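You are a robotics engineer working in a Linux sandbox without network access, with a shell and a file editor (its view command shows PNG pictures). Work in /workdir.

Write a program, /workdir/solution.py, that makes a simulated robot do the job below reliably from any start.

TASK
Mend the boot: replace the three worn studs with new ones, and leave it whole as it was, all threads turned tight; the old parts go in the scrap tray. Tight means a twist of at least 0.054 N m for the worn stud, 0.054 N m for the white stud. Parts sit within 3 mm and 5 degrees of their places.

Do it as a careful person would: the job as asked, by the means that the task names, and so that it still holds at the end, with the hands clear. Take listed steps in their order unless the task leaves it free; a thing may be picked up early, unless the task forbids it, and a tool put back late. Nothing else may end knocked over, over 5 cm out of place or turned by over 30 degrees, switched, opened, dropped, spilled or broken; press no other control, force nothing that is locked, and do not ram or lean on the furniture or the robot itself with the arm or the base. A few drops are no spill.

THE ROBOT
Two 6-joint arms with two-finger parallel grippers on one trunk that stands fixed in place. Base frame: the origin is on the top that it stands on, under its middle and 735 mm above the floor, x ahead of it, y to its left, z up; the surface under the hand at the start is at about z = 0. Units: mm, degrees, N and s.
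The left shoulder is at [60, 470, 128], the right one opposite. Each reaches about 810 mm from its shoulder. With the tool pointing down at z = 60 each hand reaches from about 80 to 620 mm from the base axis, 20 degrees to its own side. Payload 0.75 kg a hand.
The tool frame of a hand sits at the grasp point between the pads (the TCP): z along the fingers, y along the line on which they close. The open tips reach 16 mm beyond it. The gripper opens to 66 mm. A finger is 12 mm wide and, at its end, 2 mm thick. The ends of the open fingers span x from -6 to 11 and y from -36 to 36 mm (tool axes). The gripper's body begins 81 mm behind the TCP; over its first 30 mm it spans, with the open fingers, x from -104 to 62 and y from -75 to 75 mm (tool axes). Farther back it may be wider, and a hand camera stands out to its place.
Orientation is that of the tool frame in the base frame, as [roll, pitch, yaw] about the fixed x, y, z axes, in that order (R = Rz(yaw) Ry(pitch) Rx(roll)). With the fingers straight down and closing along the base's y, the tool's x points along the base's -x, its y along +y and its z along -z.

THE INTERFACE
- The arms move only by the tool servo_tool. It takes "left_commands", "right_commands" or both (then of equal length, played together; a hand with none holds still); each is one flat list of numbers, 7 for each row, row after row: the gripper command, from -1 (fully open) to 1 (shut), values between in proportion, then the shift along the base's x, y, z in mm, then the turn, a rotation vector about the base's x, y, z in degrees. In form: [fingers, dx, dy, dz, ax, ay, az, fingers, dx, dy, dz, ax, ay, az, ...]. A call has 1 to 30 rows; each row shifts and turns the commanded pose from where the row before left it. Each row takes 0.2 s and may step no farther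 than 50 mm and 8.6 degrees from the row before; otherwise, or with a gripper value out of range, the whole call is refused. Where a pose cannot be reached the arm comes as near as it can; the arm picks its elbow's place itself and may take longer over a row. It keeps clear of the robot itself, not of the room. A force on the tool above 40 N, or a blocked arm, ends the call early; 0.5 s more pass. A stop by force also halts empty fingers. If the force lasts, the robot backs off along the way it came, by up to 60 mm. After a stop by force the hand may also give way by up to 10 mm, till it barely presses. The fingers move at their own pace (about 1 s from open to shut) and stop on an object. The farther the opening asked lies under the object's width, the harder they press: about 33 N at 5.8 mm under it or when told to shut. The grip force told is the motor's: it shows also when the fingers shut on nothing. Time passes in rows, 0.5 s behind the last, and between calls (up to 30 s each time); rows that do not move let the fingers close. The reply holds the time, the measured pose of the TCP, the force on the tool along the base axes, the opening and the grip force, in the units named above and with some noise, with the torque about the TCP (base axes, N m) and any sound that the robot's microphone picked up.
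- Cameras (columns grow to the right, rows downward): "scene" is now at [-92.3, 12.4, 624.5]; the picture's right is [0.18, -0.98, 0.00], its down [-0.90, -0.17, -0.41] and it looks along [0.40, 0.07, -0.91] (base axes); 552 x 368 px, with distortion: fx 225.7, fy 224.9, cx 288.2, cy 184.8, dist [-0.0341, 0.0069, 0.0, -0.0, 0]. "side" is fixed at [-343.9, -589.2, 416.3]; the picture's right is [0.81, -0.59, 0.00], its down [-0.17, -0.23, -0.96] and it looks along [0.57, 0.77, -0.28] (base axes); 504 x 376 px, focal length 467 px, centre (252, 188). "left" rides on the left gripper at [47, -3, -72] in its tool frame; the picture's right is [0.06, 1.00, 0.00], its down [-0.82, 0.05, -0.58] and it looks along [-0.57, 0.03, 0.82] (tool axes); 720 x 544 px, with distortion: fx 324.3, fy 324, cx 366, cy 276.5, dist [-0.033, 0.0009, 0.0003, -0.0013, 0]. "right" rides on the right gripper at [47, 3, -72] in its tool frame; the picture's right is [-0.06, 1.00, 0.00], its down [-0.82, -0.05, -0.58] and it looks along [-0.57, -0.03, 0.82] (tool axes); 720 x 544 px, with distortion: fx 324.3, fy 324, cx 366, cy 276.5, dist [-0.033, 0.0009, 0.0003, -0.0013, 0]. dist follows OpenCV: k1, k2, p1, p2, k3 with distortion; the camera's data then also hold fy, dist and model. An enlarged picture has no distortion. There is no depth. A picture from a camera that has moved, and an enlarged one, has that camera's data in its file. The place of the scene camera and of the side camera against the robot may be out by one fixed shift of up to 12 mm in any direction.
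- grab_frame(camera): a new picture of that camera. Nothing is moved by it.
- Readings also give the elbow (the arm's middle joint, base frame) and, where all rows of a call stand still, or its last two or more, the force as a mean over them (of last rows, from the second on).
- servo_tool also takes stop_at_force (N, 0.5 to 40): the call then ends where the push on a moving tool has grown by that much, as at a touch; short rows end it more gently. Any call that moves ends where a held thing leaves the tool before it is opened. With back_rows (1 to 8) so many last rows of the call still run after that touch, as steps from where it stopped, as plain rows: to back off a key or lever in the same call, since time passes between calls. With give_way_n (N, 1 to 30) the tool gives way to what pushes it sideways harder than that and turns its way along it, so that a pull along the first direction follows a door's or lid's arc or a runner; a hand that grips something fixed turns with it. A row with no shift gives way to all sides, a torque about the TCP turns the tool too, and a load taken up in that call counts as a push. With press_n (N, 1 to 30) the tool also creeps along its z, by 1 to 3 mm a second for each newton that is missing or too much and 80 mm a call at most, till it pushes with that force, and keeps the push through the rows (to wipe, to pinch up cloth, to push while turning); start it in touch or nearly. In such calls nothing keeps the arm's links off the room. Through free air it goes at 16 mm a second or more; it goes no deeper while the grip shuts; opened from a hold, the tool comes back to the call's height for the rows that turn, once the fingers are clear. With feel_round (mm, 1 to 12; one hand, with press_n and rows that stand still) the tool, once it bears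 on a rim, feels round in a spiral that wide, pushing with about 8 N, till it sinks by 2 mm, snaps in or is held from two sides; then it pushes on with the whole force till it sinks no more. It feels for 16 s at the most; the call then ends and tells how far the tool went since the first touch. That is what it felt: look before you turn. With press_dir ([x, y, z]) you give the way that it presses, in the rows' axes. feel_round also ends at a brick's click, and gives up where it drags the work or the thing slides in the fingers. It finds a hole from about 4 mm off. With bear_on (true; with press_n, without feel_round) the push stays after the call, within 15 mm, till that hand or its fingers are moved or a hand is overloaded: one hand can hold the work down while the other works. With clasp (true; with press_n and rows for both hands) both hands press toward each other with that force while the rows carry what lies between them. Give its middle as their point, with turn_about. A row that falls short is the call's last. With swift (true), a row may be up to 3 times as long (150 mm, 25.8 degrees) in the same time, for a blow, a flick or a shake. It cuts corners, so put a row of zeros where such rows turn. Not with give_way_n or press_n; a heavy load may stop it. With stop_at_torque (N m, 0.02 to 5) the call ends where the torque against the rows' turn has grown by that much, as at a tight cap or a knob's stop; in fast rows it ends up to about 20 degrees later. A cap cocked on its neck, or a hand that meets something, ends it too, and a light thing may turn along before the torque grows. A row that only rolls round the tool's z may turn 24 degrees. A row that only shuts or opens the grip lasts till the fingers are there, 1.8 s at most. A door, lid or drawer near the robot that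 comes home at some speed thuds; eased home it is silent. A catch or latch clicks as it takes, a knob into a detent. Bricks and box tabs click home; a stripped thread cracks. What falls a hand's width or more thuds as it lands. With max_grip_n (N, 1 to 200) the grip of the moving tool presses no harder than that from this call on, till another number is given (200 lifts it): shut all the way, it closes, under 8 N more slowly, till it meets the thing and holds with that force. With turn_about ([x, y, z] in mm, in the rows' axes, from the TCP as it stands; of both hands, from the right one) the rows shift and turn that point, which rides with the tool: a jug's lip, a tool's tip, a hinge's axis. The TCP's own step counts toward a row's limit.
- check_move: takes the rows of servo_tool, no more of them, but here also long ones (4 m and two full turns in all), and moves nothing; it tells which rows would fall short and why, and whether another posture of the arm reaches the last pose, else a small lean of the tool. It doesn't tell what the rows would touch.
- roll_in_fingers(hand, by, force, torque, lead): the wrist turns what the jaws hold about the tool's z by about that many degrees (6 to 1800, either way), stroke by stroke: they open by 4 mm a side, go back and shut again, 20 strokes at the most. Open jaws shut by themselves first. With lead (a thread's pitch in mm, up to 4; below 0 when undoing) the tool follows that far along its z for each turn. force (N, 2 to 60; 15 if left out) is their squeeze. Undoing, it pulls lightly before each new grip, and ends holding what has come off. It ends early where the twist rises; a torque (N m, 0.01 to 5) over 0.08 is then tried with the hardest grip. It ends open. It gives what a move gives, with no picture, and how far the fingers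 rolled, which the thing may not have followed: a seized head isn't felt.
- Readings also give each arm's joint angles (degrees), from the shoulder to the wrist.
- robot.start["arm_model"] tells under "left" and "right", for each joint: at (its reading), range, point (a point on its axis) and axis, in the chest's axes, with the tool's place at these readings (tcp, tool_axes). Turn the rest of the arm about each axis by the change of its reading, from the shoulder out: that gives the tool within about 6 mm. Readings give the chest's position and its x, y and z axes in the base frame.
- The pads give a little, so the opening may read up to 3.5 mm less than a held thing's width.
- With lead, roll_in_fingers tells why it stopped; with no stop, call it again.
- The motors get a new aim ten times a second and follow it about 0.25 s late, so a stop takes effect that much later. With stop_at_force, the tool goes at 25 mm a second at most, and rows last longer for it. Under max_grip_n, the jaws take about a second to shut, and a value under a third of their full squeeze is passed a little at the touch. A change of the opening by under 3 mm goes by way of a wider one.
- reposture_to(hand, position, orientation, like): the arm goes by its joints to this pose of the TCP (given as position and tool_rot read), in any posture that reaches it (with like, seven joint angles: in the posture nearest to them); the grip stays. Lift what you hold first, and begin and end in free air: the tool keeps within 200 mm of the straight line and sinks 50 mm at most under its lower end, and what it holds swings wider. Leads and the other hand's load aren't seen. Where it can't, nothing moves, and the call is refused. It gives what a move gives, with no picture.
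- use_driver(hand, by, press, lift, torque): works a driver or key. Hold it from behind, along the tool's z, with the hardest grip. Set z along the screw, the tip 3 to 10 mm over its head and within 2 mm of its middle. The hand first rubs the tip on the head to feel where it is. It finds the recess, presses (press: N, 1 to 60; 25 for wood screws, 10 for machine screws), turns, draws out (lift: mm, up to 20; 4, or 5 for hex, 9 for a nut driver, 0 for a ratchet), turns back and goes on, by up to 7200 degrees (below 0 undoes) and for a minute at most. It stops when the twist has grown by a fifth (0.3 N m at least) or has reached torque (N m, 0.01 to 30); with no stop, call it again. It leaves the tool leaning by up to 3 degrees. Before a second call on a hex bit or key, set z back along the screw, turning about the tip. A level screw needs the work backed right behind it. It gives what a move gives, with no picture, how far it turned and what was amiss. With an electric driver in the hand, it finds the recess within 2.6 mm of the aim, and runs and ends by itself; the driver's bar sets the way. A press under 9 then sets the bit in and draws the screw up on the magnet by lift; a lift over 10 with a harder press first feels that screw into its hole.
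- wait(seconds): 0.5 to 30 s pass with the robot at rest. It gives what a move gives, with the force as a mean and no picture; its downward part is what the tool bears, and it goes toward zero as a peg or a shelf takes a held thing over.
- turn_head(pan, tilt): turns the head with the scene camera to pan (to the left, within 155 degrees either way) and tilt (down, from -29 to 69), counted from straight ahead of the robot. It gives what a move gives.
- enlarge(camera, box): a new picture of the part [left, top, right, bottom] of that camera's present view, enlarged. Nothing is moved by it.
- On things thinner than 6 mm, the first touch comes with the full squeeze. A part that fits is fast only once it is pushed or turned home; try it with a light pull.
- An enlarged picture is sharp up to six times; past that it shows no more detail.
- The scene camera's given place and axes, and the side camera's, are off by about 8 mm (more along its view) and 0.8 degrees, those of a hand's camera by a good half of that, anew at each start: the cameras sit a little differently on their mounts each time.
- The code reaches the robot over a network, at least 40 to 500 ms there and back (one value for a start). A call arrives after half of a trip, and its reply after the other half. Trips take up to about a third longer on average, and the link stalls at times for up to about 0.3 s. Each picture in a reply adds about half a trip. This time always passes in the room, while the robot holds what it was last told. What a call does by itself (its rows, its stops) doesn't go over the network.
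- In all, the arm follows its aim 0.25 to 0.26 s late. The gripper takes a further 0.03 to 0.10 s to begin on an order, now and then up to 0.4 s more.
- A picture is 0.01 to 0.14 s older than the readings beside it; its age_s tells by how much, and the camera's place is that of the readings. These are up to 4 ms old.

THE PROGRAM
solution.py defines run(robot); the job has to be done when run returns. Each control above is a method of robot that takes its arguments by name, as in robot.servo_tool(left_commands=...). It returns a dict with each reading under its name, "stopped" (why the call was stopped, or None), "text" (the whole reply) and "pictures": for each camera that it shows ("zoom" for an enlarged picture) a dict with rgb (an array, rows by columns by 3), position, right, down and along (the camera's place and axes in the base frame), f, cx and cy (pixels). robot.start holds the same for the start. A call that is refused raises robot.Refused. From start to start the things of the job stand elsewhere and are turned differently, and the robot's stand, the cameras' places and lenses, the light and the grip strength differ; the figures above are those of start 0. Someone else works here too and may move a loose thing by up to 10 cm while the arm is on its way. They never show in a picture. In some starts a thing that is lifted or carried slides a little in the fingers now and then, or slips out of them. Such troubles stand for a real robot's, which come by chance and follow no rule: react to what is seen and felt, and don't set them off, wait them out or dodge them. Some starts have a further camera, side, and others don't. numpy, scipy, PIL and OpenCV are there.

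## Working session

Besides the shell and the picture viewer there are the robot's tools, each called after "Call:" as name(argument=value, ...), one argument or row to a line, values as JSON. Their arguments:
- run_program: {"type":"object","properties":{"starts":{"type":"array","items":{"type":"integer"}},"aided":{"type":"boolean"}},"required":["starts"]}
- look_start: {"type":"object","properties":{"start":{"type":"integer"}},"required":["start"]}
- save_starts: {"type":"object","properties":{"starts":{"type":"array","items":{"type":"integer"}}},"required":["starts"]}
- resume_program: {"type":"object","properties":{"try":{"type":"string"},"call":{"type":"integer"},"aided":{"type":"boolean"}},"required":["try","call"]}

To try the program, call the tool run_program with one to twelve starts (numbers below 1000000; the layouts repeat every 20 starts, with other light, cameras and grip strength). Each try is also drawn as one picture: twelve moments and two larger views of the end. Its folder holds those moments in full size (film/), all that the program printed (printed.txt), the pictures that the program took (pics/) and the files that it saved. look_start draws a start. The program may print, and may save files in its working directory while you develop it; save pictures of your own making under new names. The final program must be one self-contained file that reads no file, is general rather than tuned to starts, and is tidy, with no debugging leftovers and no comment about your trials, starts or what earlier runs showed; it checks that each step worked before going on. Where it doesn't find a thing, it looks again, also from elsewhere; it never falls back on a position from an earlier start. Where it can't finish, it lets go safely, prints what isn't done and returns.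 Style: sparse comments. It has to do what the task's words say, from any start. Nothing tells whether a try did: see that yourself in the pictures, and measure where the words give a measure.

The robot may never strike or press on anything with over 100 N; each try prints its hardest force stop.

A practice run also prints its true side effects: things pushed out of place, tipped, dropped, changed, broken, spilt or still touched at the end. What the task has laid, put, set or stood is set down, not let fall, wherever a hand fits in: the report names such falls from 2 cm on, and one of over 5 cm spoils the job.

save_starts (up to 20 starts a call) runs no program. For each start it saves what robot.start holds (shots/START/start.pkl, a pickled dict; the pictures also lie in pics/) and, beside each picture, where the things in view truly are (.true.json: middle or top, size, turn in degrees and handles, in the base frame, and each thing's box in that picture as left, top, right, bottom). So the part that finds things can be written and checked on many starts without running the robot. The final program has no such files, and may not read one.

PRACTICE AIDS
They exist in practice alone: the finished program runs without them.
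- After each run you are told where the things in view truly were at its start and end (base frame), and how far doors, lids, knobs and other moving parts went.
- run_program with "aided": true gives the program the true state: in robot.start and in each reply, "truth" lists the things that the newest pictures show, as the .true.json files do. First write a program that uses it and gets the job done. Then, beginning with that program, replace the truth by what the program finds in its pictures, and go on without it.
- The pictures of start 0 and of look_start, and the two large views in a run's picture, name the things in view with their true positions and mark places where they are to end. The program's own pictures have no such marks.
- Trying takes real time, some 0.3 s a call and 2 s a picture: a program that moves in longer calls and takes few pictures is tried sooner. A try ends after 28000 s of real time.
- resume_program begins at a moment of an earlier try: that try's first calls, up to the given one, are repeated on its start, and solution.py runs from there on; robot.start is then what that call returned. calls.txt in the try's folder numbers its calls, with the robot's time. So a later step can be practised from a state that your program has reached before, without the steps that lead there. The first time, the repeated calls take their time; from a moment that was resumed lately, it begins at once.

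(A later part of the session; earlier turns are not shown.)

View /workdir/pics/m0.png

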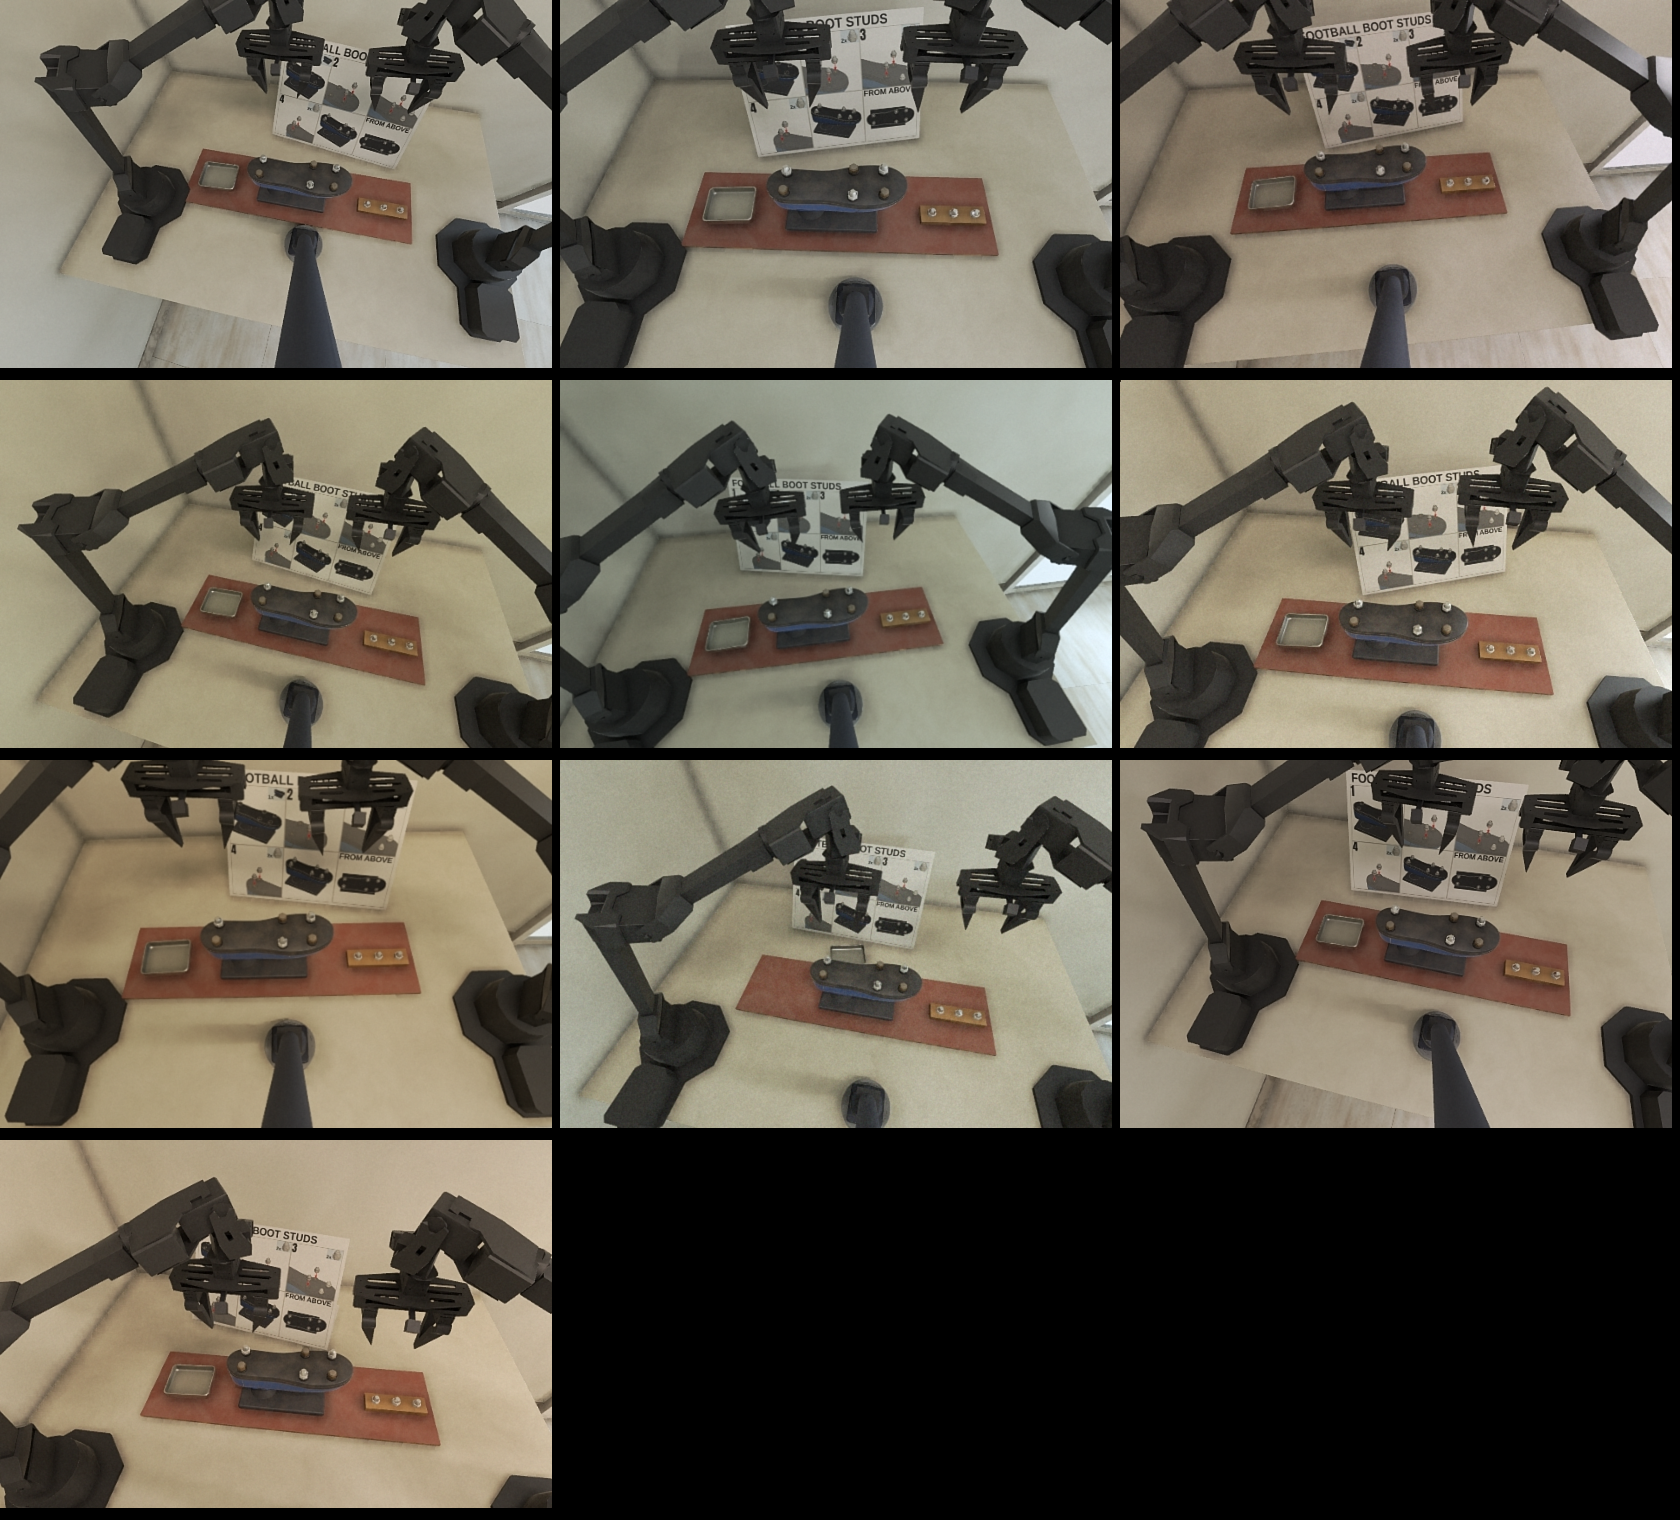

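View /workdir/pics/m1.png

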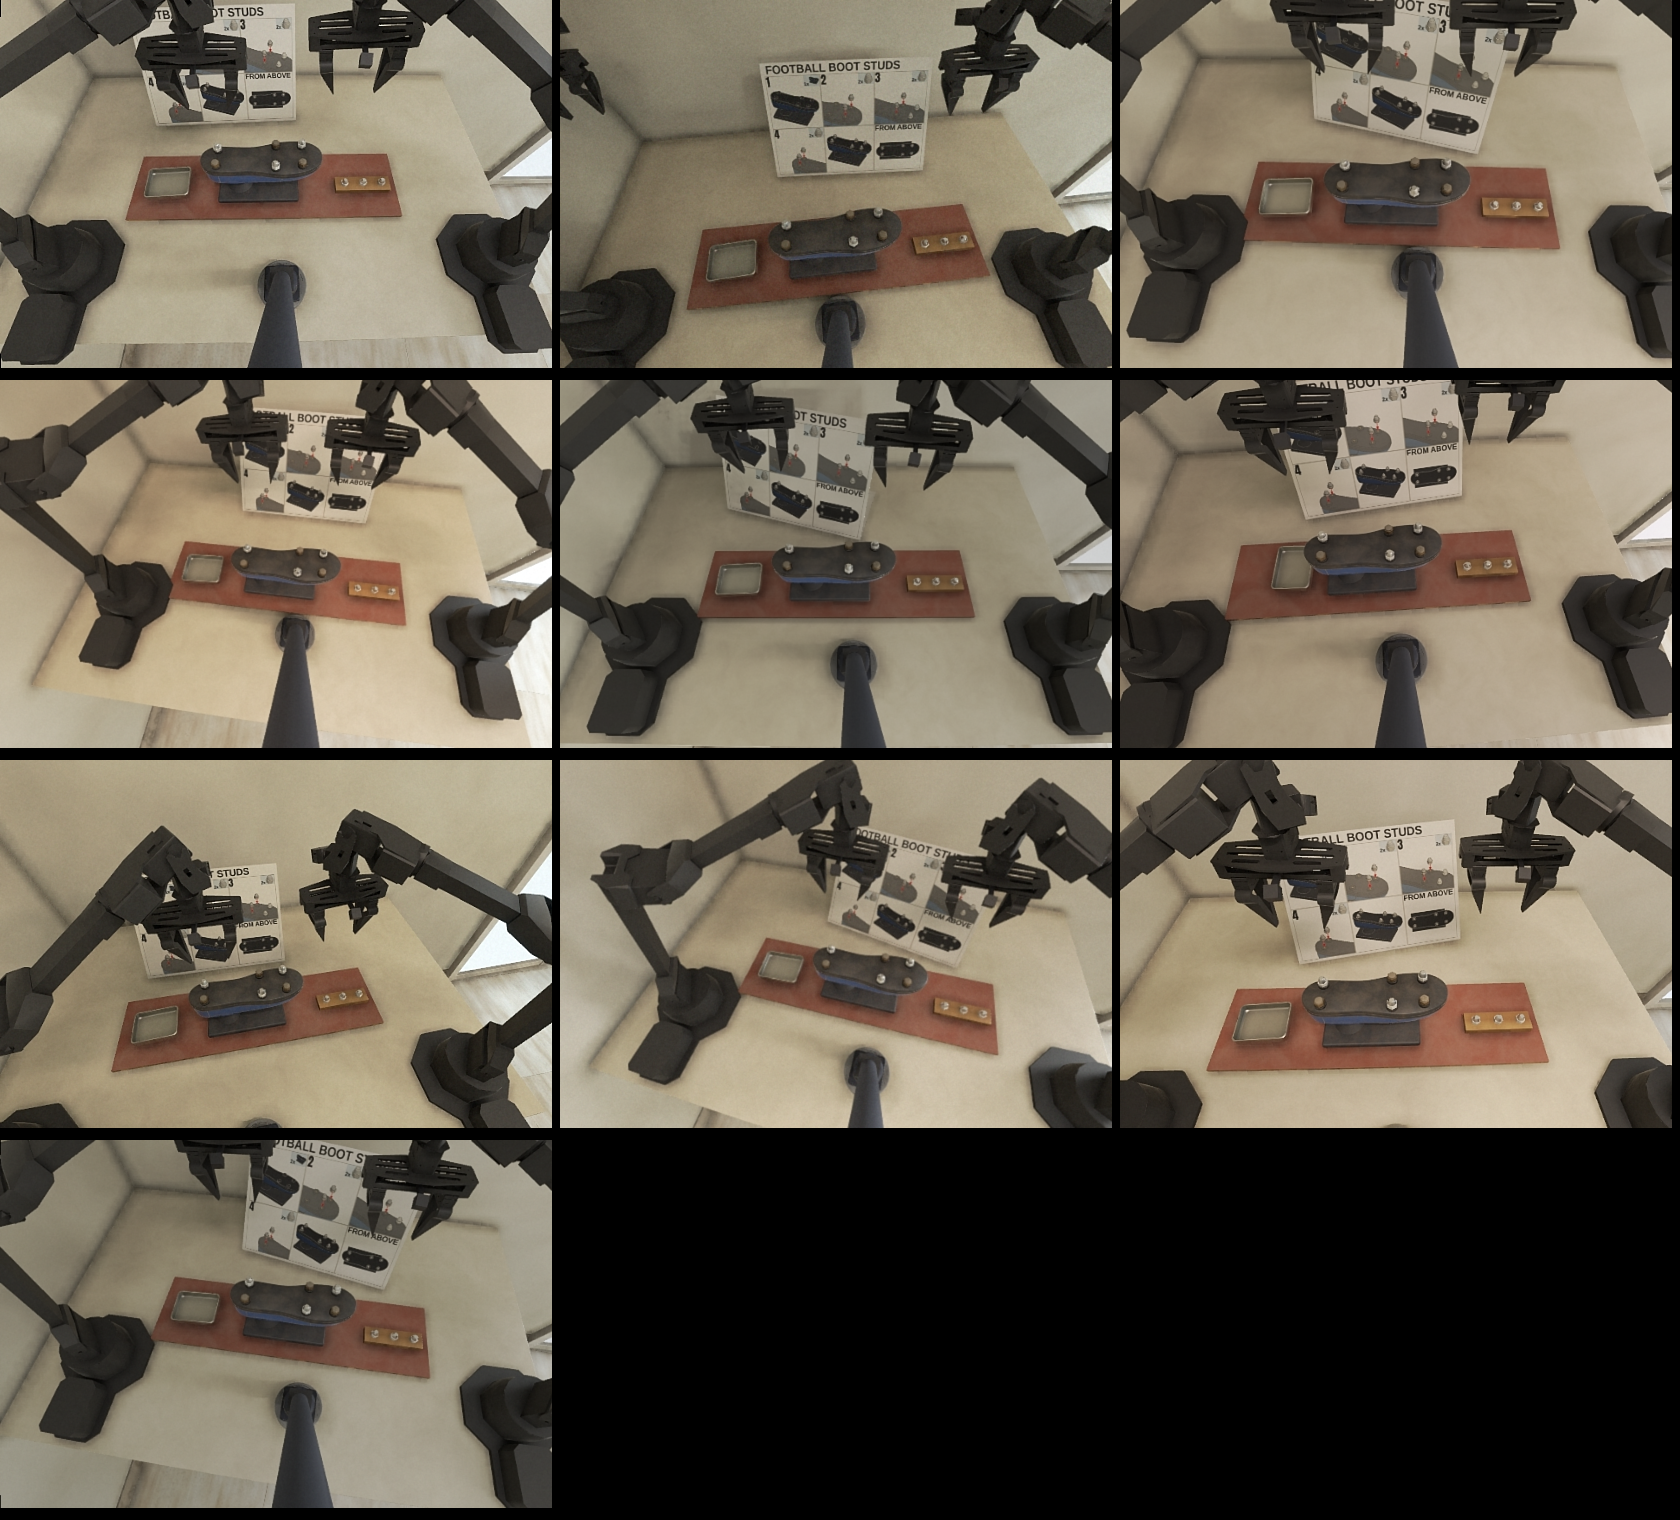

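```bash
cd /workdir; python3 -c "
import json,pickle
for i in range(20):
    t=json.load(open(f'shots/{i}/pics/000_scene.true.json'))['things']
    d=pickle.load(open(f'shots/{i}/start.pkl','rb'))
    print(i,d['head pan, tilt'],d['pictures']['scene']['position'],d['pictures']['scene']['f'],d['pictures']['left']['f'],d['left_position'],d['right_position'],d['arm_model']['left']['point'][1])
    for n in ['boot stand','stud block','scrap tray','red work board','stud leaflet']:
        for x in t:
            if x['name']==n and 'centre' in x: print('   ',n,x['centre'],x['size'],x['yaw'],end='')
    print()
    print('    worn',[x['centre'] for x in t if x['name']=='worn stud'],'white',[x['centre'] for x in t if x['name']=='white stud'], set(tuple(x['size']) for x in t if 'stud' in x['name'] and x['name'][0]=='w'), set(x['name'] for x in t)-{'boot stand','stud block','scrap tray','red work board','stud leaflet','worn stud','white stud'})
"
```

```text
0 [10.5, 65.9] [-92.3  12.4 624.5] 225.7 324.3 [268.0, 108.3, 296.1] [261.0, -122.7, 297.1] [60.0, 470.0, 0.0]
    boot stand [157.0, 42.0, 71.0] [275.0, 110.0, 126.0] -90.0    stud block [147.0, -208.0, 16.0] [140.0, 40.0, 16.0] -90.0    scrap tray [157.0, 287.0, 19.0] [110.0, 85.0, 22.0] -87.0    red work board [157.0, 42.0, 4.0] [680.0, 190.0, 8.0] -90.0    stud leaflet [419.0, -56.0, 133.0] [420.0, 193.0, 265.0] -99.0
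    worn [[134.0, -48.0, 137.0], [186.0, 10.0, 137.0], [135.0, 140.0, 137.0]] white [[147.0, -161.0, 31.0], [186.0, -48.0, 140.0], [128.0, 10.0, 140.0], [147.0, -208.0, 31.0], [147.0, -255.0, 31.0], [178.0, 140.0, 140.0]] {(16.0, 19.0, 23.0), (16.0, 19.0, 18.0)} set()
1 [2.5, 60.9] [-83.5   3.4 631. ] 297.0 324.3 [264.5, 115.9, 296.0] [262.1, -122.3, 296.4] [60.0, 470.0, 0.0]
    boot stand [207.0, 42.0, 71.0] [275.0, 110.0, 126.0] -90.0    stud block [197.0, -208.0, 16.0] [140.0, 40.0, 16.0] -90.0    scrap tray [207.0, 287.0, 19.0] [110.0, 85.0, 22.0] -87.0    red work board [207.0, 42.0, 4.0] [680.0, 190.0, 8.0] -90.0    stud leaflet [483.0, 66.0, 133.0] [420.0, 193.0, 265.0] -80.0
    worn [[184.0, -48.0, 137.0], [236.0, 10.0, 137.0], [185.0, 140.0, 137.0]] white [[197.0, -161.0, 31.0], [236.0, -48.0, 140.0], [178.0, 10.0, 140.0], [197.0, -208.0, 31.0], [197.0, -255.0, 31.0], [228.0, 140.0, 140.0]] {(16.0, 19.0, 23.0), (16.0, 19.0, 18.0)} set()
2 [-5.3, 59.3] [-81.4  -7.4 633. ] 272.7 324.3 [264.8, 115.1, 296.5] [258.1, -127.5, 296.3] [60.0, 470.0, 0.0]
    boot stand [257.0, 42.0, 71.0] [275.0, 110.0, 126.0] -90.0    stud block [247.0, -208.0, 16.0] [140.0, 40.0, 16.0] -90.0    scrap tray [257.0, 287.0, 19.0] [110.0, 85.0, 22.0] -87.0    red work board [257.0, 42.0, 4.0] [680.0, 190.0, 8.0] -90.0    stud leaflet [534.0, -20.0, 133.0] [420.0, 193.0, 265.0] -80.0
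    worn [[234.0, -48.0, 137.0], [286.0, 10.0, 137.0], [235.0, 140.0, 137.0]] white [[247.0, -161.0, 31.0], [286.0, -48.0, 140.0], [228.0, 10.0, 140.0], [247.0, -208.0, 31.0], [247.0, -255.0, 31.0], [278.0, 140.0, 140.0]] {(16.0, 19.0, 23.0), (16.0, 19.0, 18.0)} set()
3 [13.4, 52.8] [-74.4  20.3 642.6] 229.6 324.3 [260.7, 124.0, 296.4] [275.2, -89.2, 295.9] [60.0, 470.0, 0.0]
    boot stand [207.0, 42.0, 71.0] [275.0, 110.0, 126.0] -90.0    stud block [197.0, -208.0, 16.0] [140.0, 40.0, 16.0] -90.0    scrap tray [207.0, 287.0, 19.0] [110.0, 85.0, 22.0] -87.0    red work board [207.0, 42.0, 4.0] [680.0, 190.0, 8.0] -90.0    stud leaflet [470.0, 40.0, 133.0] [420.0, 193.0, 265.0] -97.0
    worn [[184.0, -48.0, 137.0], [236.0, 10.0, 137.0], [185.0, 140.0, 137.0]] white [[197.0, -161.0, 31.0], [236.0, -48.0, 140.0], [178.0, 10.0, 140.0], [197.0, -208.0, 31.0], [197.0, -255.0, 31.0], [228.0, 140.0, 140.0]] {(16.0, 19.0, 23.0), (16.0, 19.0, 18.0)} set()
4 [-8.1, 51.6] [-71.5 -12.6 644.3] 231.0 324.3 [269.1, 104.1, 296.1] [266.6, -110.7, 296.8] [60.0, 470.0, 0.0]
    boot stand [207.0, 42.0, 71.0] [275.0, 110.0, 126.0] -90.0    stud block [197.0, -208.0, 16.0] [140.0, 40.0, 16.0] -90.0    scrap tray [207.0, 287.0, 19.0] [110.0, 85.0, 22.0] -87.0    red work board [207.0, 42.0, 4.0] [680.0, 190.0, 8.0] -90.0    stud leaflet [501.0, 75.0, 133.0] [420.0, 193.0, 265.0] -101.0
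    worn [[184.0, -48.0, 137.0], [236.0, 10.0, 137.0], [185.0, 140.0, 137.0]] white [[197.0, -161.0, 31.0], [236.0, -48.0, 140.0], [178.0, 10.0, 140.0], [197.0, -208.0, 31.0], [197.0, -255.0, 31.0], [228.0, 140.0, 140.0]] {(16.0, 19.0, 23.0), (16.0, 19.0, 18.0)} set()
5 [5.1, 50.8] [-69.9   8.  645.6] 277.7 324.3 [267.6, 108.2, 296.2] [268.2, -107.1, 317.0] [60.0, 470.0, 0.0]
    boot stand [207.0, 42.0, 71.0] [275.0, 110.0, 126.0] -90.0    stud block [197.0, -208.0, 16.0] [140.0, 40.0, 16.0] -90.0    scrap tray [207.0, 287.0, 19.0] [110.0, 85.0, 22.0] -87.0    red work board [207.0, 42.0, 4.0] [680.0, 190.0, 8.0] -90.0    stud leaflet [484.0, -8.0, 133.0] [420.0, 193.0, 265.0] -73.0
    worn [[184.0, -48.0, 137.0], [236.0, 10.0, 137.0], [185.0, 140.0, 137.0]] white [[197.0, -161.0, 31.0], [236.0, -48.0, 140.0], [178.0, 10.0, 140.0], [197.0, -208.0, 31.0], [197.0, -255.0, 31.0], [228.0, 140.0, 140.0]] {(16.0, 19.0, 23.0), (16.0, 19.0, 18.0)} set()
6 [-0.9, 62.0] [-85.2  -1.1 629.4] 286.6 324.3 [262.1, 121.9, 321.9] [272.8, -95.5, 295.9] [60.0, 470.0, 0.0]
    boot stand [207.0, 42.0, 71.0] [275.0, 110.0, 126.0] -90.0    stud block [197.0, -208.0, 16.0] [140.0, 40.0, 16.0] -90.0    scrap tray [207.0, 287.0, 19.0] [110.0, 85.0, 22.0] -87.0    red work board [207.0, 42.0, 4.0] [680.0, 190.0, 8.0] -90.0    stud leaflet [467.0, -64.0, 133.0] [420.0, 193.0, 265.0] -98.0
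    worn [[184.0, -48.0, 137.0], [236.0, 10.0, 137.0], [185.0, 140.0, 137.0]] white [[197.0, -161.0, 31.0], [236.0, -48.0, 140.0], [178.0, 10.0, 140.0], [197.0, -208.0, 31.0], [197.0, -255.0, 31.0], [228.0, 140.0, 140.0]] {(16.0, 19.0, 23.0), (16.0, 19.0, 18.0)} set()
7 [10.7, 50.5] [-70.8  16.8 646.2] 248.3 324.3 [270.5, 100.2, 296.0] [305.1, -177.9, 296.9] [60.0, 470.0, 0.0]
    boot stand [257.0, 42.0, 71.0] [275.0, 110.0, 126.0] -90.0    stud block [247.0, -208.0, 16.0] [140.0, 40.0, 16.0] -90.0    scrap tray [385.0, 110.0, 16.0] [110.0, 85.0, 22.0] -76.0    red work board [257.0, 42.0, 4.0] [680.0, 190.0, 8.0] -90.0    stud leaflet [567.0, 112.0, 133.0] [420.0, 193.0, 265.0] -93.0
    worn [[234.0, -48.0, 137.0], [286.0, 10.0, 137.0], [235.0, 140.0, 137.0]] white [[247.0, -161.0, 31.0], [286.0, -48.0, 140.0], [228.0, 10.0, 140.0], [247.0, -208.0, 31.0], [247.0, -255.0, 31.0], [278.0, 140.0, 140.0]] {(16.0, 19.0, 23.0), (16.0, 19.0, 18.0)} set()
8 [12.1, 62.8] [-88.   15.5 628.4] 268.6 324.3 [273.1, 94.1, 295.4] [262.6, -119.7, 296.1] [60.0, 470.0, 0.0]
    boot stand [207.0, 42.0, 71.0] [275.0, 110.0, 126.0] -90.0    stud block [197.0, -208.0, 16.0] [140.0, 40.0, 16.0] -90.0    scrap tray [207.0, 287.0, 19.0] [110.0, 85.0, 22.0] -87.0    red work board [207.0, 42.0, 4.0] [680.0, 190.0, 8.0] -90.0    stud leaflet [467.0, 107.0, 133.0] [420.0, 193.0, 265.0] -86.0
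    worn [[184.0, -48.0, 137.0], [236.0, 10.0, 137.0], [185.0, 140.0, 137.0]] white [[197.0, -161.0, 31.0], [236.0, -48.0, 140.0], [178.0, 10.0, 140.0], [197.0, -208.0, 31.0], [197.0, -255.0, 31.0], [228.0, 140.0, 140.0]] {(16.0, 19.0, 23.0), (16.0, 19.0, 18.0)} set()
9 [5.5, 46.7] [-65.2   9.2 652.3] 290.8 324.3 [258.3, 129.5, 296.3] [256.8, -131.1, 296.4] [60.0, 470.0, 0.0]
    boot stand [307.0, 42.0, 71.0] [275.0, 110.0, 126.0] -90.0    stud block [297.0, -208.0, 16.0] [140.0, 40.0, 16.0] -90.0    scrap tray [307.0, 287.0, 19.0] [110.0, 85.0, 22.0] -87.0    red work board [307.0, 42.0, 4.0] [680.0, 190.0, 8.0] -90.0    stud leaflet [587.0, 139.0, 133.0] [420.0, 193.0, 265.0] -101.0
    worn [[284.0, -48.0, 137.0], [336.0, 10.0, 137.0], [285.0, 140.0, 137.0]] white [[297.0, -161.0, 31.0], [336.0, -48.0, 140.0], [278.0, 10.0, 140.0], [297.0, -208.0, 31.0], [297.0, -255.0, 31.0], [328.0, 140.0, 140.0]] {(16.0, 19.0, 23.0), (16.0, 19.0, 18.0)} set()
10 [-1.6, 59.4] [-81.2  -2.2 633. ] 271.6 324.3 [259.8, 125.9, 295.9] [259.6, -124.7, 325.3] [60.0, 470.0, 0.0]
    boot stand [257.0, 42.0, 71.0] [275.0, 110.0, 126.0] -90.0    stud block [247.0, -208.0, 16.0] [140.0, 40.0, 16.0] -90.0    scrap tray [257.0, 287.0, 19.0] [110.0, 85.0, 22.0] -87.0    red work board [257.0, 42.0, 4.0] [680.0, 190.0, 8.0] -90.0    stud leaflet [571.0, 167.0, 133.0] [420.0, 193.0, 265.0] -88.0
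    worn [[234.0, -48.0, 137.0], [286.0, 10.0, 137.0], [235.0, 140.0, 137.0]] white [[247.0, -161.0, 31.0], [286.0, -48.0, 140.0], [228.0, 10.0, 140.0], [247.0, -208.0, 31.0], [247.0, -255.0, 31.0], [278.0, 140.0, 140.0]] {(16.0, 19.0, 23.0), (16.0, 19.0, 18.0)} set()
11 [-7.5, 56.6] [-78.  -10.9 636.9] 266.1 324.3 [396.6, 470.9, 291.6] [309.6, -281.1, 297.9] [60.0, 470.0, 0.0]
    boot stand [157.0, -8.0, 71.0] [275.0, 110.0, 126.0] -90.0    stud block [147.0, -258.0, 16.0] [140.0, 40.0, 16.0] -90.0    scrap tray [157.0, 237.0, 19.0] [110.0, 85.0, 22.0] -87.0    red work board [157.0, -8.0, 4.0] [680.0, 190.0, 8.0] -90.0    stud leaflet [483.0, -68.0, 133.0] [420.0, 193.0, 265.0] -93.0
    worn [[134.0, -98.0, 137.0], [186.0, -40.0, 137.0], [135.0, 90.0, 137.0]] white [[147.0, -211.0, 31.0], [186.0, -98.0, 140.0], [128.0, -40.0, 140.0], [147.0, -258.0, 31.0], [147.0, -305.0, 31.0], [178.0, 90.0, 140.0]] {(16.0, 19.0, 23.0), (16.0, 19.0, 18.0)} set()
12 [0.5, 64.8] [-8.960e+01  6.000e-01  6.258e+02] 299.4 324.3 [266.0, 113.0, 296.2] [268.9, -105.8, 295.8] [60.0, 470.0, 0.0]
    boot stand [157.0, 42.0, 71.0] [275.0, 110.0, 126.0] -90.0    stud block [147.0, -208.0, 16.0] [140.0, 40.0, 16.0] -90.0    scrap tray [157.0, 287.0, 19.0] [110.0, 85.0, 22.0] -87.0    red work board [157.0, 42.0, 4.0] [680.0, 190.0, 8.0] -90.0    stud leaflet [428.0, 42.0, 133.0] [420.0, 193.0, 265.0] -103.0
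    worn [[134.0, -48.0, 137.0], [186.0, 10.0, 137.0], [135.0, 140.0, 137.0]] white [[147.0, -161.0, 31.0], [186.0, -48.0, 140.0], [128.0, 10.0, 140.0], [147.0, -208.0, 31.0], [147.0, -255.0, 31.0], [178.0, 140.0, 140.0]] {(16.0, 19.0, 23.0), (16.0, 19.0, 18.0)} set()
13 [7.1, 65.0] [-90.3   8.7 625.6] 225.6 324.3 [263.9, 117.0, 296.2] [274.2, -91.6, 296.1] [60.0, 470.0, 0.0]
    boot stand [157.0, 42.0, 71.0] [275.0, 110.0, 126.0] -90.0    stud block [147.0, -208.0, 16.0] [140.0, 40.0, 16.0] -90.0    scrap tray [157.0, 287.0, 19.0] [110.0, 85.0, 22.0] -87.0    red work board [157.0, 42.0, 4.0] [680.0, 190.0, 8.0] -90.0    stud leaflet [489.0, 11.0, 133.0] [420.0, 193.0, 265.0] -91.0
    worn [[134.0, -48.0, 137.0], [186.0, 10.0, 137.0], [135.0, 140.0, 137.0]] white [[147.0, -161.0, 31.0], [186.0, -48.0, 140.0], [128.0, 10.0, 140.0], [147.0, -208.0, 31.0], [147.0, -255.0, 31.0], [178.0, 140.0, 140.0]] {(16.0, 19.0, 23.0), (16.0, 19.0, 18.0)} set()
14 [0.5, 61.5] [-8.450e+01  6.000e-01  6.301e+02] 261.3 324.3 [311.6, 167.0, 296.8] [273.2, -93.0, 296.2] [60.0, 470.0, 0.0]
    boot stand [207.0, 42.0, 71.0] [275.0, 110.0, 126.0] -90.0    stud block [197.0, -208.0, 16.0] [140.0, 40.0, 16.0] -90.0    scrap tray [207.0, 287.0, 19.0] [110.0, 85.0, 22.0] -87.0    red work board [207.0, 42.0, 4.0] [680.0, 190.0, 8.0] -90.0    stud leaflet [489.0, 152.0, 133.0] [420.0, 193.0, 265.0] -106.0
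    worn [[184.0, -48.0, 137.0], [236.0, 10.0, 137.0], [185.0, 140.0, 137.0]] white [[197.0, -161.0, 31.0], [236.0, -48.0, 140.0], [178.0, 10.0, 140.0], [197.0, -208.0, 31.0], [197.0, -255.0, 31.0], [228.0, 140.0, 140.0]] {(16.0, 19.0, 23.0), (16.0, 19.0, 18.0)} set()
15 [-3.1, 63.5] [-87.6  -4.  627.5] 283.9 324.3 [258.9, 127.9, 296.5] [310.2, -168.6, 296.2] [60.0, 470.0, 0.0]
    boot stand [207.0, 42.0, 71.0] [275.0, 110.0, 126.0] -90.0    stud block [197.0, -208.0, 16.0] [140.0, 40.0, 16.0] -90.0    scrap tray [223.0, 236.0, 19.0] [110.0, 85.0, 22.0] 178.0    red work board [207.0, 42.0, 4.0] [680.0, 190.0, 8.0] -90.0    stud leaflet [493.0, 32.0, 133.0] [420.0, 193.0, 265.0] -83.0
    worn [[184.0, -48.0, 137.0], [236.0, 10.0, 137.0], [185.0, 140.0, 137.0]] white [[197.0, -161.0, 31.0], [236.0, -48.0, 140.0], [178.0, 10.0, 140.0], [197.0, -208.0, 31.0], [197.0, -255.0, 31.0], [228.0, 140.0, 140.0]] {(16.0, 19.0, 23.0), (16.0, 19.0, 18.0)} set()
16 [-11.3, 45.7] [-65.4 -18.9 653.9] 262.9 324.3 [283.8, 53.4, 295.6] [289.6, -202.1, 296.6] [60.0, 470.0, 0.0]
    boot stand [307.0, -8.0, 71.0] [275.0, 110.0, 126.0] -90.0    stud block [297.0, -258.0, 16.0] [140.0, 40.0, 16.0] -90.0    scrap tray [307.0, 237.0, 19.0] [110.0, 85.0, 22.0] -87.0    red work board [307.0, -8.0, 4.0] [680.0, 190.0, 8.0] -90.0    stud leaflet [572.0, 80.0, 133.0] [420.0, 193.0, 265.0] -91.0
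    worn [[284.0, -98.0, 137.0], [336.0, -40.0, 137.0], [285.0, 90.0, 137.0]] white [[297.0, -211.0, 31.0], [336.0, -98.0, 140.0], [278.0, -40.0, 140.0], [297.0, -258.0, 31.0], [297.0, -305.0, 31.0], [328.0, 90.0, 140.0]] {(16.0, 19.0, 23.0), (16.0, 19.0, 18.0)} set()
17 [13.9, 55.7] [-78.4  20.2 638.1] 252.3 324.3 [266.6, 111.2, 296.3] [259.5, -125.3, 296.6] [60.0, 470.0, 0.0]
    boot stand [207.0, 42.0, 71.0] [275.0, 110.0, 126.0] -90.0    stud block [197.0, -208.0, 16.0] [140.0, 40.0, 16.0] -90.0    scrap tray [207.0, 287.0, 19.0] [110.0, 85.0, 22.0] -87.0    red work board [207.0, 42.0, 4.0] [680.0, 190.0, 8.0] -90.0    stud leaflet [466.0, -10.0, 133.0] [420.0, 193.0, 265.0] -101.0
    worn [[184.0, -48.0, 137.0], [236.0, 10.0, 137.0], [185.0, 140.0, 137.0]] white [[197.0, -161.0, 31.0], [236.0, -48.0, 140.0], [178.0, 10.0, 140.0], [197.0, -208.0, 31.0], [197.0, -255.0, 31.0], [228.0, 140.0, 140.0]] {(16.0, 19.0, 23.0), (16.0, 19.0, 18.0)} set()
18 [-0.9, 49.0] [-67.4  -1.5 648.5] 311.2 324.3 [259.2, 127.9, 325.7] [313.1, -163.3, 296.2] [60.0, 470.0, 0.0]
    boot stand [257.0, 42.0, 71.0] [275.0, 110.0, 126.0] -90.0    stud block [247.0, -208.0, 16.0] [140.0, 40.0, 16.0] -90.0    scrap tray [257.0, 287.0, 19.0] [110.0, 85.0, 22.0] -87.0    red work board [257.0, 42.0, 4.0] [680.0, 190.0, 8.0] -90.0    stud leaflet [555.0, 58.0, 133.0] [420.0, 193.0, 265.0] -80.0
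    worn [[234.0, -48.0, 137.0], [286.0, 10.0, 137.0], [235.0, 140.0, 137.0]] white [[247.0, -161.0, 31.0], [286.0, -48.0, 140.0], [228.0, 10.0, 140.0], [247.0, -208.0, 31.0], [247.0, -255.0, 31.0], [278.0, 140.0, 140.0]] {(16.0, 19.0, 23.0), (16.0, 19.0, 18.0)} set()
19 [8.5, 63.8] [-88.7  10.6 627.2] 273.3 324.3 [313.2, 163.2, 296.3] [266.2, -111.7, 296.3] [60.0, 470.0, 0.0]
    boot stand [207.0, 42.0, 71.0] [275.0, 110.0, 126.0] -90.0    stud block [197.0, -208.0, 16.0] [140.0, 40.0, 16.0] -90.0    scrap tray [207.0, 287.0, 19.0] [110.0, 85.0, 22.0] -87.0    red work board [207.0, 42.0, 4.0] [680.0, 190.0, 8.0] -90.0    stud leaflet [481.0, -6.0, 133.0] [420.0, 193.0, 265.0] -101.0
    worn [[184.0, -48.0, 137.0], [236.0, 10.0, 137.0], [185.0, 140.0, 137.0]] white [[197.0, -161.0, 31.0], [236.0, -48.0, 140.0], [178.0, 10.0, 140.0], [197.0, -208.0, 31.0], [197.0, -255.0, 31.0], [228.0, 140.0, 140.0]] {(16.0, 19.0, 23.0), (16.0, 19.0, 18.0)} set()
```

```bash
cd /workdir; cat > solution.py <<'EOF'
import numpy as np, os, pickle
from scipy.spatial.transform import Rotation as Rot
DOWN=np.diag([-1.,1,-1])
def run(robot):
    print(os.getcwd(), os.listdir('.'))
    st={'r':robot.start}
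    print(robot.start.keys())
    print(robot.start.get('truth'))
    def pose(h):
        r=st['r']; return np.array(r[h+'_position']),Rot.from_euler('xyz',r[h+'_tool_rot'],degrees=True).as_matrix()
    def move(h,p,R,g=-1,step=25):
        p0,R0=pose(h)
        d=np.array(p)-p0; w=Rot.from_matrix(R@R0.T).as_rotvec(degrees=True)
        n=int(max(1,np.ceil(np.linalg.norm(d)/step),np.ceil(np.linalg.norm(w)/8)))
        rows=[g,*(d/n),*(w/n)]*n
        r=robot.servo_tool(**{h+'_commands':[float(x) for x in rows]})
        st['r']=r
        print('->',h,p,r[h+'_position'],r[h+'_tool_rot'],r[h+'_wrist_force'],r['stopped'],r['time'],list(r['pictures']))
        return r
    r=move('right',[150,-208,200],DOWN)
    print(r['text']); print(r.keys())
    r=move('right',[150,-208,90],DOWN)
    r=robot.servo_tool(right_commands=[-1,0,0,0,0,0,0]*3); st['r']=r; print(r['text'])
    r=robot.servo_tool(right_commands=[-1,0,0,0,0,0,0]*3); st['r']=r; print(r['text'])
    r=robot.grab_frame(camera='right'); print(r['text'], r.keys())
    r=robot.enlarge(camera='right',box=[270,60,460,250]); print(r['text'],{k:(v.shape if k=='rgb' else v) for k,v in r['pictures']['zoom'].items()})
    r=move('right',[150,-208,260],DOWN)
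    r=move('left',[150,30,260],DOWN)
    r=robot.grab_frame(camera='left')
    r=move('left',[160,10,185],DOWN)
    r=robot.grab_frame(camera='left')
    r=robot.enlarge(camera='left',box=[220,60,520,330])
    r=robot.servo_tool(left_commands=[1,0,0,0,0,0,0]*1); st['r']=r; print(r['text'])
    r=robot.grab_frame(camera='left')
    print(r['truth'])
    r=robot.enlarge(camera='scene',box=[180,130,420,250])
    print(robot.check_move(right_commands=[-1,0,400,0,0,0,0]))
EOF
```

```text
(no output)
```

Call:
run_program(
  starts=[0],
  aided=true,
)

```text
start 0: the program ran to its end; ended at 14 s after 16 calls; force stops 0; side effects: none; picture: runs/003_start0/film.png
truly, at the start (base frame, mm): white stud middle [147.0, -161.0, 31.0], turned -90.0 degrees; white stud middle [186.0, -48.0, 140.0], turned -90.0 degrees; white stud middle [128.0, 10.0, 140.0], turned -90.0 degrees; white stud middle [147.0, -208.0, 31.0], turned -90.0 degrees; white stud middle [147.0, -255.0, 31.0], turned -90.0 degrees; white stud middle [178.0, 140.0, 140.0], turned -90.0 degrees; worn stud middle [134.0, -48.0, 137.0], turned -90.0 degrees; worn stud middle [186.0, 10.0, 137.0], turned -90.0 degrees; worn stud middle [135.0, 140.0, 137.0], turned -90.0 degrees; scrap tray top [157.0, 287.0, 12.0], turned -87.0 degrees; boot stand middle [157.0, 42.0, 71.0], turned -90.0 degrees; stud leaflet middle [419.0, -56.0, 133.0], turned -99.0 degrees; stud block middle [147.0, -208.0, 16.0], turned -90.0 degrees; red work board middle [157.0, 42.0, 4.0], turned -90.0 degrees; scrap tray middle [157.0, 287.0, 19.0], turned -87.0 degrees
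truly, at the end (base frame, mm): white stud middle [147.0, -161.0, 31.0], turned -90.0 degrees; white stud middle [186.0, -48.0, 140.0], turned -90.0 degrees; white stud middle [128.0, 10.0, 140.0], turned -90.0 degrees; white stud middle [147.0, -208.0, 31.0], turned -90.0 degrees; white stud middle [147.0, -255.0, 31.0], turned -90.0 degrees; white stud middle [178.0, 140.0, 140.0], turned -90.0 degrees; worn stud middle [134.0, -48.0, 137.0], turned -90.0 degrees; worn stud middle [186.0, 10.0, 137.0], turned -90.0 degrees; worn stud middle [135.0, 140.0, 137.0], turned -90.0 degrees; scrap tray top [157.0, 287.0, 12.0], turned -87.0 degrees; boot stand middle [157.0, 42.0, 71.0], turned -90.0 degrees; red work board middle [157.0, 42.0, 4.0], turned -90.0 degrees; stud block middle [147.0, -208.0, 16.0], turned -90.0 degrees; stud leaflet middle [419.0, -56.0, 133.0], turned -99.0 degrees; scrap tray middle [157.0, 287.0, 19.0], turned -87.0 degrees
size': [110.0, 85.0, 22.0], 'yaw': -87.0, 'tilt': 0, 'foot_top_z': [8.0, 30.0]}]
{'stopped': None, 'text': 'right hand would fall short: row 1 (row 1: the arm would meet the other arm; short by 298.0 mm and 0.0 degrees; no clear posture reaches the last pose from here)', 'right hand would fall short': 'row 1 (row 1: the arm would meet the other arm; short by 298.0 mm and 0.0 degrees; no clear posture reaches the last pose from here)', 'truth': [{'name': 'white stud', 'centre': [147.0, -161.0, 31.0], 'size': [16.0, 19.0, 23.0], 'yaw': -90.0, 'tilt': 0, 'foot_top_z': [19.0, 42.0]}, {'name': 'white stud', 'centre': [186.0, -48.0, 140.0], 'size': [16.0, 19.0, 23.0], 'yaw': -90.0, 'tilt': 0, 'foot_top_z': [129.0, 152.0]}, {'name': 'white stud', 'centre': [128.0, 10.0, 140.0], 'size': [16.0, 19.0, 23.0], 'yaw': -90.0, 'tilt':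 0, 'foot_top_z': [129.0, 152.0]}, {'name': 'white stud', 'centre': [147.0, -208.0, 31.0], 'size': [16.0, 19.0, 23.0], 'yaw': -90.0, 'tilt': 0, 'foot_top_z': [19.0, 42.0]}, {'name': 'white stud', 'centre': [147.0, -255.0, 31.0], 'size': [16.0, 19.0, 23.0], 'yaw': -90.0, 'tilt': 0, 'foot_top_z': [19.0, 42.0]}, {'name': 'white stud', 'centre': [178.0, 140.0, 140.0], 'size': [16.0, 19.0, 23.0], 'yaw': -90.0, 'tilt': 0, 'foot_top_z': [129.0, 152.0]}, {'name': 'worn stud', 'centre': [134.0, -48.0, 137.0], 'size': [16.0, 19.0, 18.0], 'yaw': -90.0, 'tilt': 0, 'foot_top_z': [129.0, 146.0]}, {'name': 'worn stud', 'centre': [186.0, 10.0, 137.0], 'size': [16.0, 19.0, 18.0], 'yaw': -90.0, 'tilt': 0, 'foot_top_z': [129.0, 146.0]}, {'name': 'worn stud', 'centre': [135.0, 140.0, 137.0], 'size': [16.0, 19.0, 18.0], 'yaw': -90.0, 'tilt': 0, 'foot_top_z': [129.0, 146.0]}, {'name': 'scrap tray', 'top': [157.0, 287.0, 12.0], 'size': [104.0, 79.0], 'yaw': -87.0}, {'name': 'boot stand', 'centre': [157.0, 42.0, 71.0], 'size': [275.0, 110.0, 126.0], 'yaw': -90.0, 'tilt': 0, 'foot_top_z': [8.0, 134.0]}, {'name': 'red work board', 'centre': [157.0, 42.0, 4.0], 'size': [680.0, 190.0, 8.0], 'yaw': -90.0, 'tilt': 0, 'foot_top_z': [0.0, 8.0]}, {'name': 'stud block', 'centre': [147.0, -208.0, 16.0], 'size': [140.0, 40.0, 16.0], 'yaw': -90.0, 'tilt': 0, 'foot_top_z': [8.0, 24.0]}, {'name': 'stud leaflet', 'centre': [419.0, -56.0, 133.0], 'size': [420.0, 193.0, 265.0], 'yaw': -99.0, 'tilt': 0, 'foot_top_z': [0.0, 265.0]}, {'name': 'scrap tray', 'centre': [157.0, 287.0, 19.0], 'size': [110.0, 85.0, 22.0], 'yaw': -87.0, 'tilt': 0, 'foot_top_z': [8.0, 30.0]}], 'pictures': {}}
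```

```bash
cd /workdir/runs/003_start0; ls . pics film; cut -c1-400 printed.txt | head -120; cat calls.txt | cut -c1-200
```

```text
.:
calls.txt
film
film.png
pics
printed.txt
solution.py

film:
00_0s.png
01_0s.png
02_6s.png
03_6s.png
04_6s.png
05_6s.png
06_12s.png
07_12s.png
08_12s.png
09_12s.png
10_14s.png
11_14s.png

pics:
000_left.json
000_left.png
000_right.json
000_right.png
000_scene.json
000_scene.png
000_side.json
000_side.png
006_right.json
006_right.png
007_zoom.json
007_zoom.png
010_left.json
010_left.png
013_left.json
013_left.png
014_zoom.json
014_zoom.png
016_left.json
016_left.png
017_zoom.json
017_zoom.png
/workdir/runs/003_start0 ['.link', 'solution.py', 'printed.txt', 'pics']
dict_keys(['stopped', 'text', 'time', 'left_position', 'left_tool_rot', 'left_wrist_force', 'left_torque', 'left_grip_width', 'left_grip_force', 'left_joint angles', 'left_elbow', 'right_position', 'right_tool_rot', 'right_wrist_force', 'right_torque', 'right_grip_width', 'right_grip_force', 'right_joint angles', 'right_elbow', 'chest position', 'chest axes', 'head pan, tilt', 'truth', 'pictures',
[{'name': 'white stud', 'centre': [147.0, -161.0, 31.0], 'size': [16.0, 19.0, 23.0], 'yaw': -90.0, 'tilt': 0, 'foot_top_z': [19.0, 42.0]}, {'name': 'white stud', 'centre': [186.0, -48.0, 140.0], 'size': [16.0, 19.0, 23.0], 'yaw': -90.0, 'tilt': 0, 'foot_top_z': [129.0, 152.0]}, {'name': 'white stud', 'centre': [128.0, 10.0, 140.0], 'size': [16.0, 19.0, 23.0], 'yaw': -90.0, 'tilt': 0, 'foot_top_z':
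-> right [150, -208, 200] [150.1, -208.6, 201.8] [-179.6, 0.0, -179.8] [2.6, 5.2, 1.6] None 2.0 []
time: 2.0
left_position: [268.2, 108.3, 296.1]
left_tool_rot: [179.2, -0.4, 179.8]
left_wrist_force: [0.2, -0.7, -0.4]
left_torque: [-0.01, 0.07, -0.03]
left_grip_width: 65.9
left_grip_force: 0.0
left_joint angles: [60.1, 15.0, 0.0, 56.8, -0.1, 109.1, 59.8]
left_elbow: [127.2, 353.0, 402.0]
right_position: [150.1, -208.6, 201.8]
right_tool_rot: [-179.6, 0.0, -179.8]
right_wrist_force: [2.6, 5.2, 1.6]
right_torque: [-0.18, 0.12, 0.0]
right_grip_width: 65.9
right_grip_force: 0.1
right_joint angles: [71.1, -15.1, 0.0, 111.1, -0.1, 84.3, 70.9]
right_elbow: [53.0, -489.0, 433.0]
right joints allow a turn about the tool's z of: [100.0, -240.0]
chest position: [0.1, -0.1, 128.1]
chest axes: [[1.0, 0.0, 0.0], [0.0, 1.0, 0.0], [0.0, 0.0, 1.0]]
head pan, tilt: [10.5, 65.9]
dict_keys(['stopped', 'text', 'time', 'left_position', 'left_tool_rot', 'left_wrist_force', 'left_torque', 'left_grip_width', 'left_grip_force', 'left_joint angles', 'left_elbow', 'right_position', 'right_tool_rot', 'right_wrist_force', 'right_torque', 'right_grip_width', 'right_grip_force', 'right_joint angles', 'right_elbow', "right joints allow a turn about the tool's z of", 'chest position', '
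-> right [150, -208, 90] [149.4, -210.6, 95.7] [179.2, 0.4, 179.8] [0.4, 0.2, 3.7] None 3.6 []
time: 4.8
left_position: [268.2, 108.3, 296.1]
left_tool_rot: [179.2, -0.3, 179.8]
left_wrist_force: [0.0, 0.9, 0.7]
left_mean force: [0.01, 0.5, 0.18]
left_torque: [0.0, 0.07, -0.02]
left_grip_width: 65.9
left_grip_force: 0.1
left_joint angles: [60.1, 15.0, 0.0, 56.8, -0.1, 109.1, 59.8]
left_elbow: [127.2, 353.0, 402.0]
right_position: [149.3, -210.3, 94.6]
right_tool_rot: [179.3, 0.4, 179.7]
right_wrist_force: [0.9, 0.4, 3.7]
right_mean force: [0.47, 0.14, 3.46]
right_torque: [-0.22, 0.06, 0.01]
right_grip_width: 65.9
right_grip_force: 0.2
right_joint angles: [71.1, -10.1, 0.0, 127.8, -0.1, 61.5, 71.4]
right_elbow: [62.0, -463.9, 434.0]
right joints allow a turn about the tool's z of: [100.0, -240.0]
chest position: [0.1, -0.1, 128.1]
chest axes: [[1.0, 0.0, 0.0], [0.0, 1.0, 0.0], [0.0, 0.0, 1.0]]
head pan, tilt: [10.5, 65.9]
time: 6.0
left_position: [268.2, 108.3, 296.1]
left_tool_rot: [179.2, -0.3, 179.8]
left_wrist_force: [-0.3, 0.4, 0.0]
left_mean force: [-0.18, 0.4, -0.16]
left_torque: [-0.03, 0.08, -0.01]
left_grip_width: 65.9
left_grip_force: 0.0
left_joint angles: [60.1, 15.0, 0.0, 56.8, -0.1, 109.1, 59.8]
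left_elbow: [127.2, 353.0, 402.0]
right_position: [149.2, -210.4, 94.4]
right_tool_rot: [179.3, 0.4, 179.7]
right_wrist_force: [0.8, -1.6, 2.5]
right_mean force: [0.42, 0.01, 3.09]
right_torque: [-0.21, 0.03, 0.04]
right_grip_width: 65.9
right_grip_force: 0.1
right_joint angles: [71.1, -10.1, 0.0, 127.8, -0.1, 61.5, 71.4]
right_elbow: [62.0, -463.9, 434.0]
right joints allow a turn about the tool's z of: [100.0, -240.0]
chest position: [0.1, -0.1, 128.1]
chest axes: [[1.0, 0.0, 0.0], [0.0, 1.0, 0.0], [0.0, 0.0, 1.0]]
head pan, tilt: [10.5, 65.9]
taken dict_keys(['stopped', 'text', 'taken', 'truth', 'pictures'])
2.81 times; it has an f, cx and cy of its own {'position': array([ 101. , -207.5,  166.3]), 'right': array([0.0633, 0.9979, 0.0134]), 'down': array([ 0.8129, -0.0594,  0.5794]), 'along': array([ 0.5789, -0.0258, -0.8149]), 'f': 911.2, 'cx': 361.9, 'cy': 620.8, 'age_s': 0.035, 'rgb': (546, 720, 3)}
-> right [150, -208, 260] [150.2, -206.9, 251.6] [-179.5, 0.0, 179.9] [-0.2, -0.9, -3.3] None 8.4 []
-> left [150, 30, 260] [149.2, 34.6, 260.7] [179.6, 0.1, 179.7] [-2.2, 9.4, -4.7] None 10.2 []
-> left [160, 10, 185] [158.7, 8.0, 188.6] [-179.2, 0.3, -179.8] [-0.2, -0.5, 2.4] None 11.8 []
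time: 13.7
left_position: [159.1, 7.8, 186.4]
left_tool_rot: [-179.4, 0.2, -179.8]
left_wrist_force: [-0.7, 5.1, -0.8]
left_mean force: [-0.96, 3.18, 0.24]
left_torque: [-0.21, -0.02, 0.02]
left_grip_width: 0.0
left_grip_force: 24.5
left_joint angles: [77.9, 22.7, 0.0, 66.5, -0.1, 90.2, 78.1]
left_elbow: [96.1, 302.9, 382.1]
right_position: [149.7, -206.9, 253.6]
right_tool_rot: [-179.6, 0.0, 180.0]
right_wrist_force: [0.5, -0.5, -2.7]
right_mean force: [0.38, -0.2, -2.82]
right_torque: [0.19, -0.12, -0.01]
right_grip_width: 65.9
right_grip_force: 0.1
right_joint angles: [71.3, -15.0, 0.0, 101.2, -0.1, 94.2, 71.2]
right_elbow: [54.1, -488.9, 433.1]
left joints allow a turn about the tool's z of: [250.0, -90.0]
chest position: [0.1, -0.1, 128.1]
chest axes: [[1.0, 0.0, 0.0], [0.0, 1.0, 0.0], [0.0, 0.0, 1.0]]
head pan, tilt: [10.5, 65.9]
[{'name': 'white stud', 'centre': [147.0, -161.0, 31.0], 'size': [16.0, 19.0, 23.0], 'yaw': -90.0, 'tilt': 0, 'foot_top_z': [19.0, 42.0]}, {'name': 'white stud', 'centre': [186.0, -48.0, 140.0], 'size': [16.0, 19.0, 23.0], 'yaw': -90.0, 'tilt': 0, 'foot_top_z': [129.0, 152.0]}, {'name': 'white stud', 'centre': [128.0, 10.0, 140.0], 'size': [16.0, 19.0, 23.0], 'yaw': -90.0, 'tilt': 0, 'foot_top_z':
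{'stopped': None, 'text': 'right hand would fall short: row 1 (row 1: the arm would meet the other arm; short by 298.0 mm and 0.0 degrees; no clear posture reaches the last pose from here)', 'right hand would fall short': 'row 1 (row 1: the arm would meet the other arm; short by 298.0 mm and 0.0 degrees; no clear posture reaches the last pose from here)', 'truth': [{'name': 'white stud', 'centre':
1 2.0 s servo_tool
2 3.6 s servo_tool
3 4.8 s servo_tool
4 6.0 s servo_tool
5 6.1 s grab_frame
6 6.3 s enlarge
7 8.4 s servo_tool
8 10.2 s servo_tool
9 10.3 s grab_frame
10 11.8 s servo_tool
11 11.8 s grab_frame
12 12.0 s enlarge
13 13.7 s servo_tool
14 13.8 s grab_frame
15 13.9 s enlarge
16 14.1 s check_move
```

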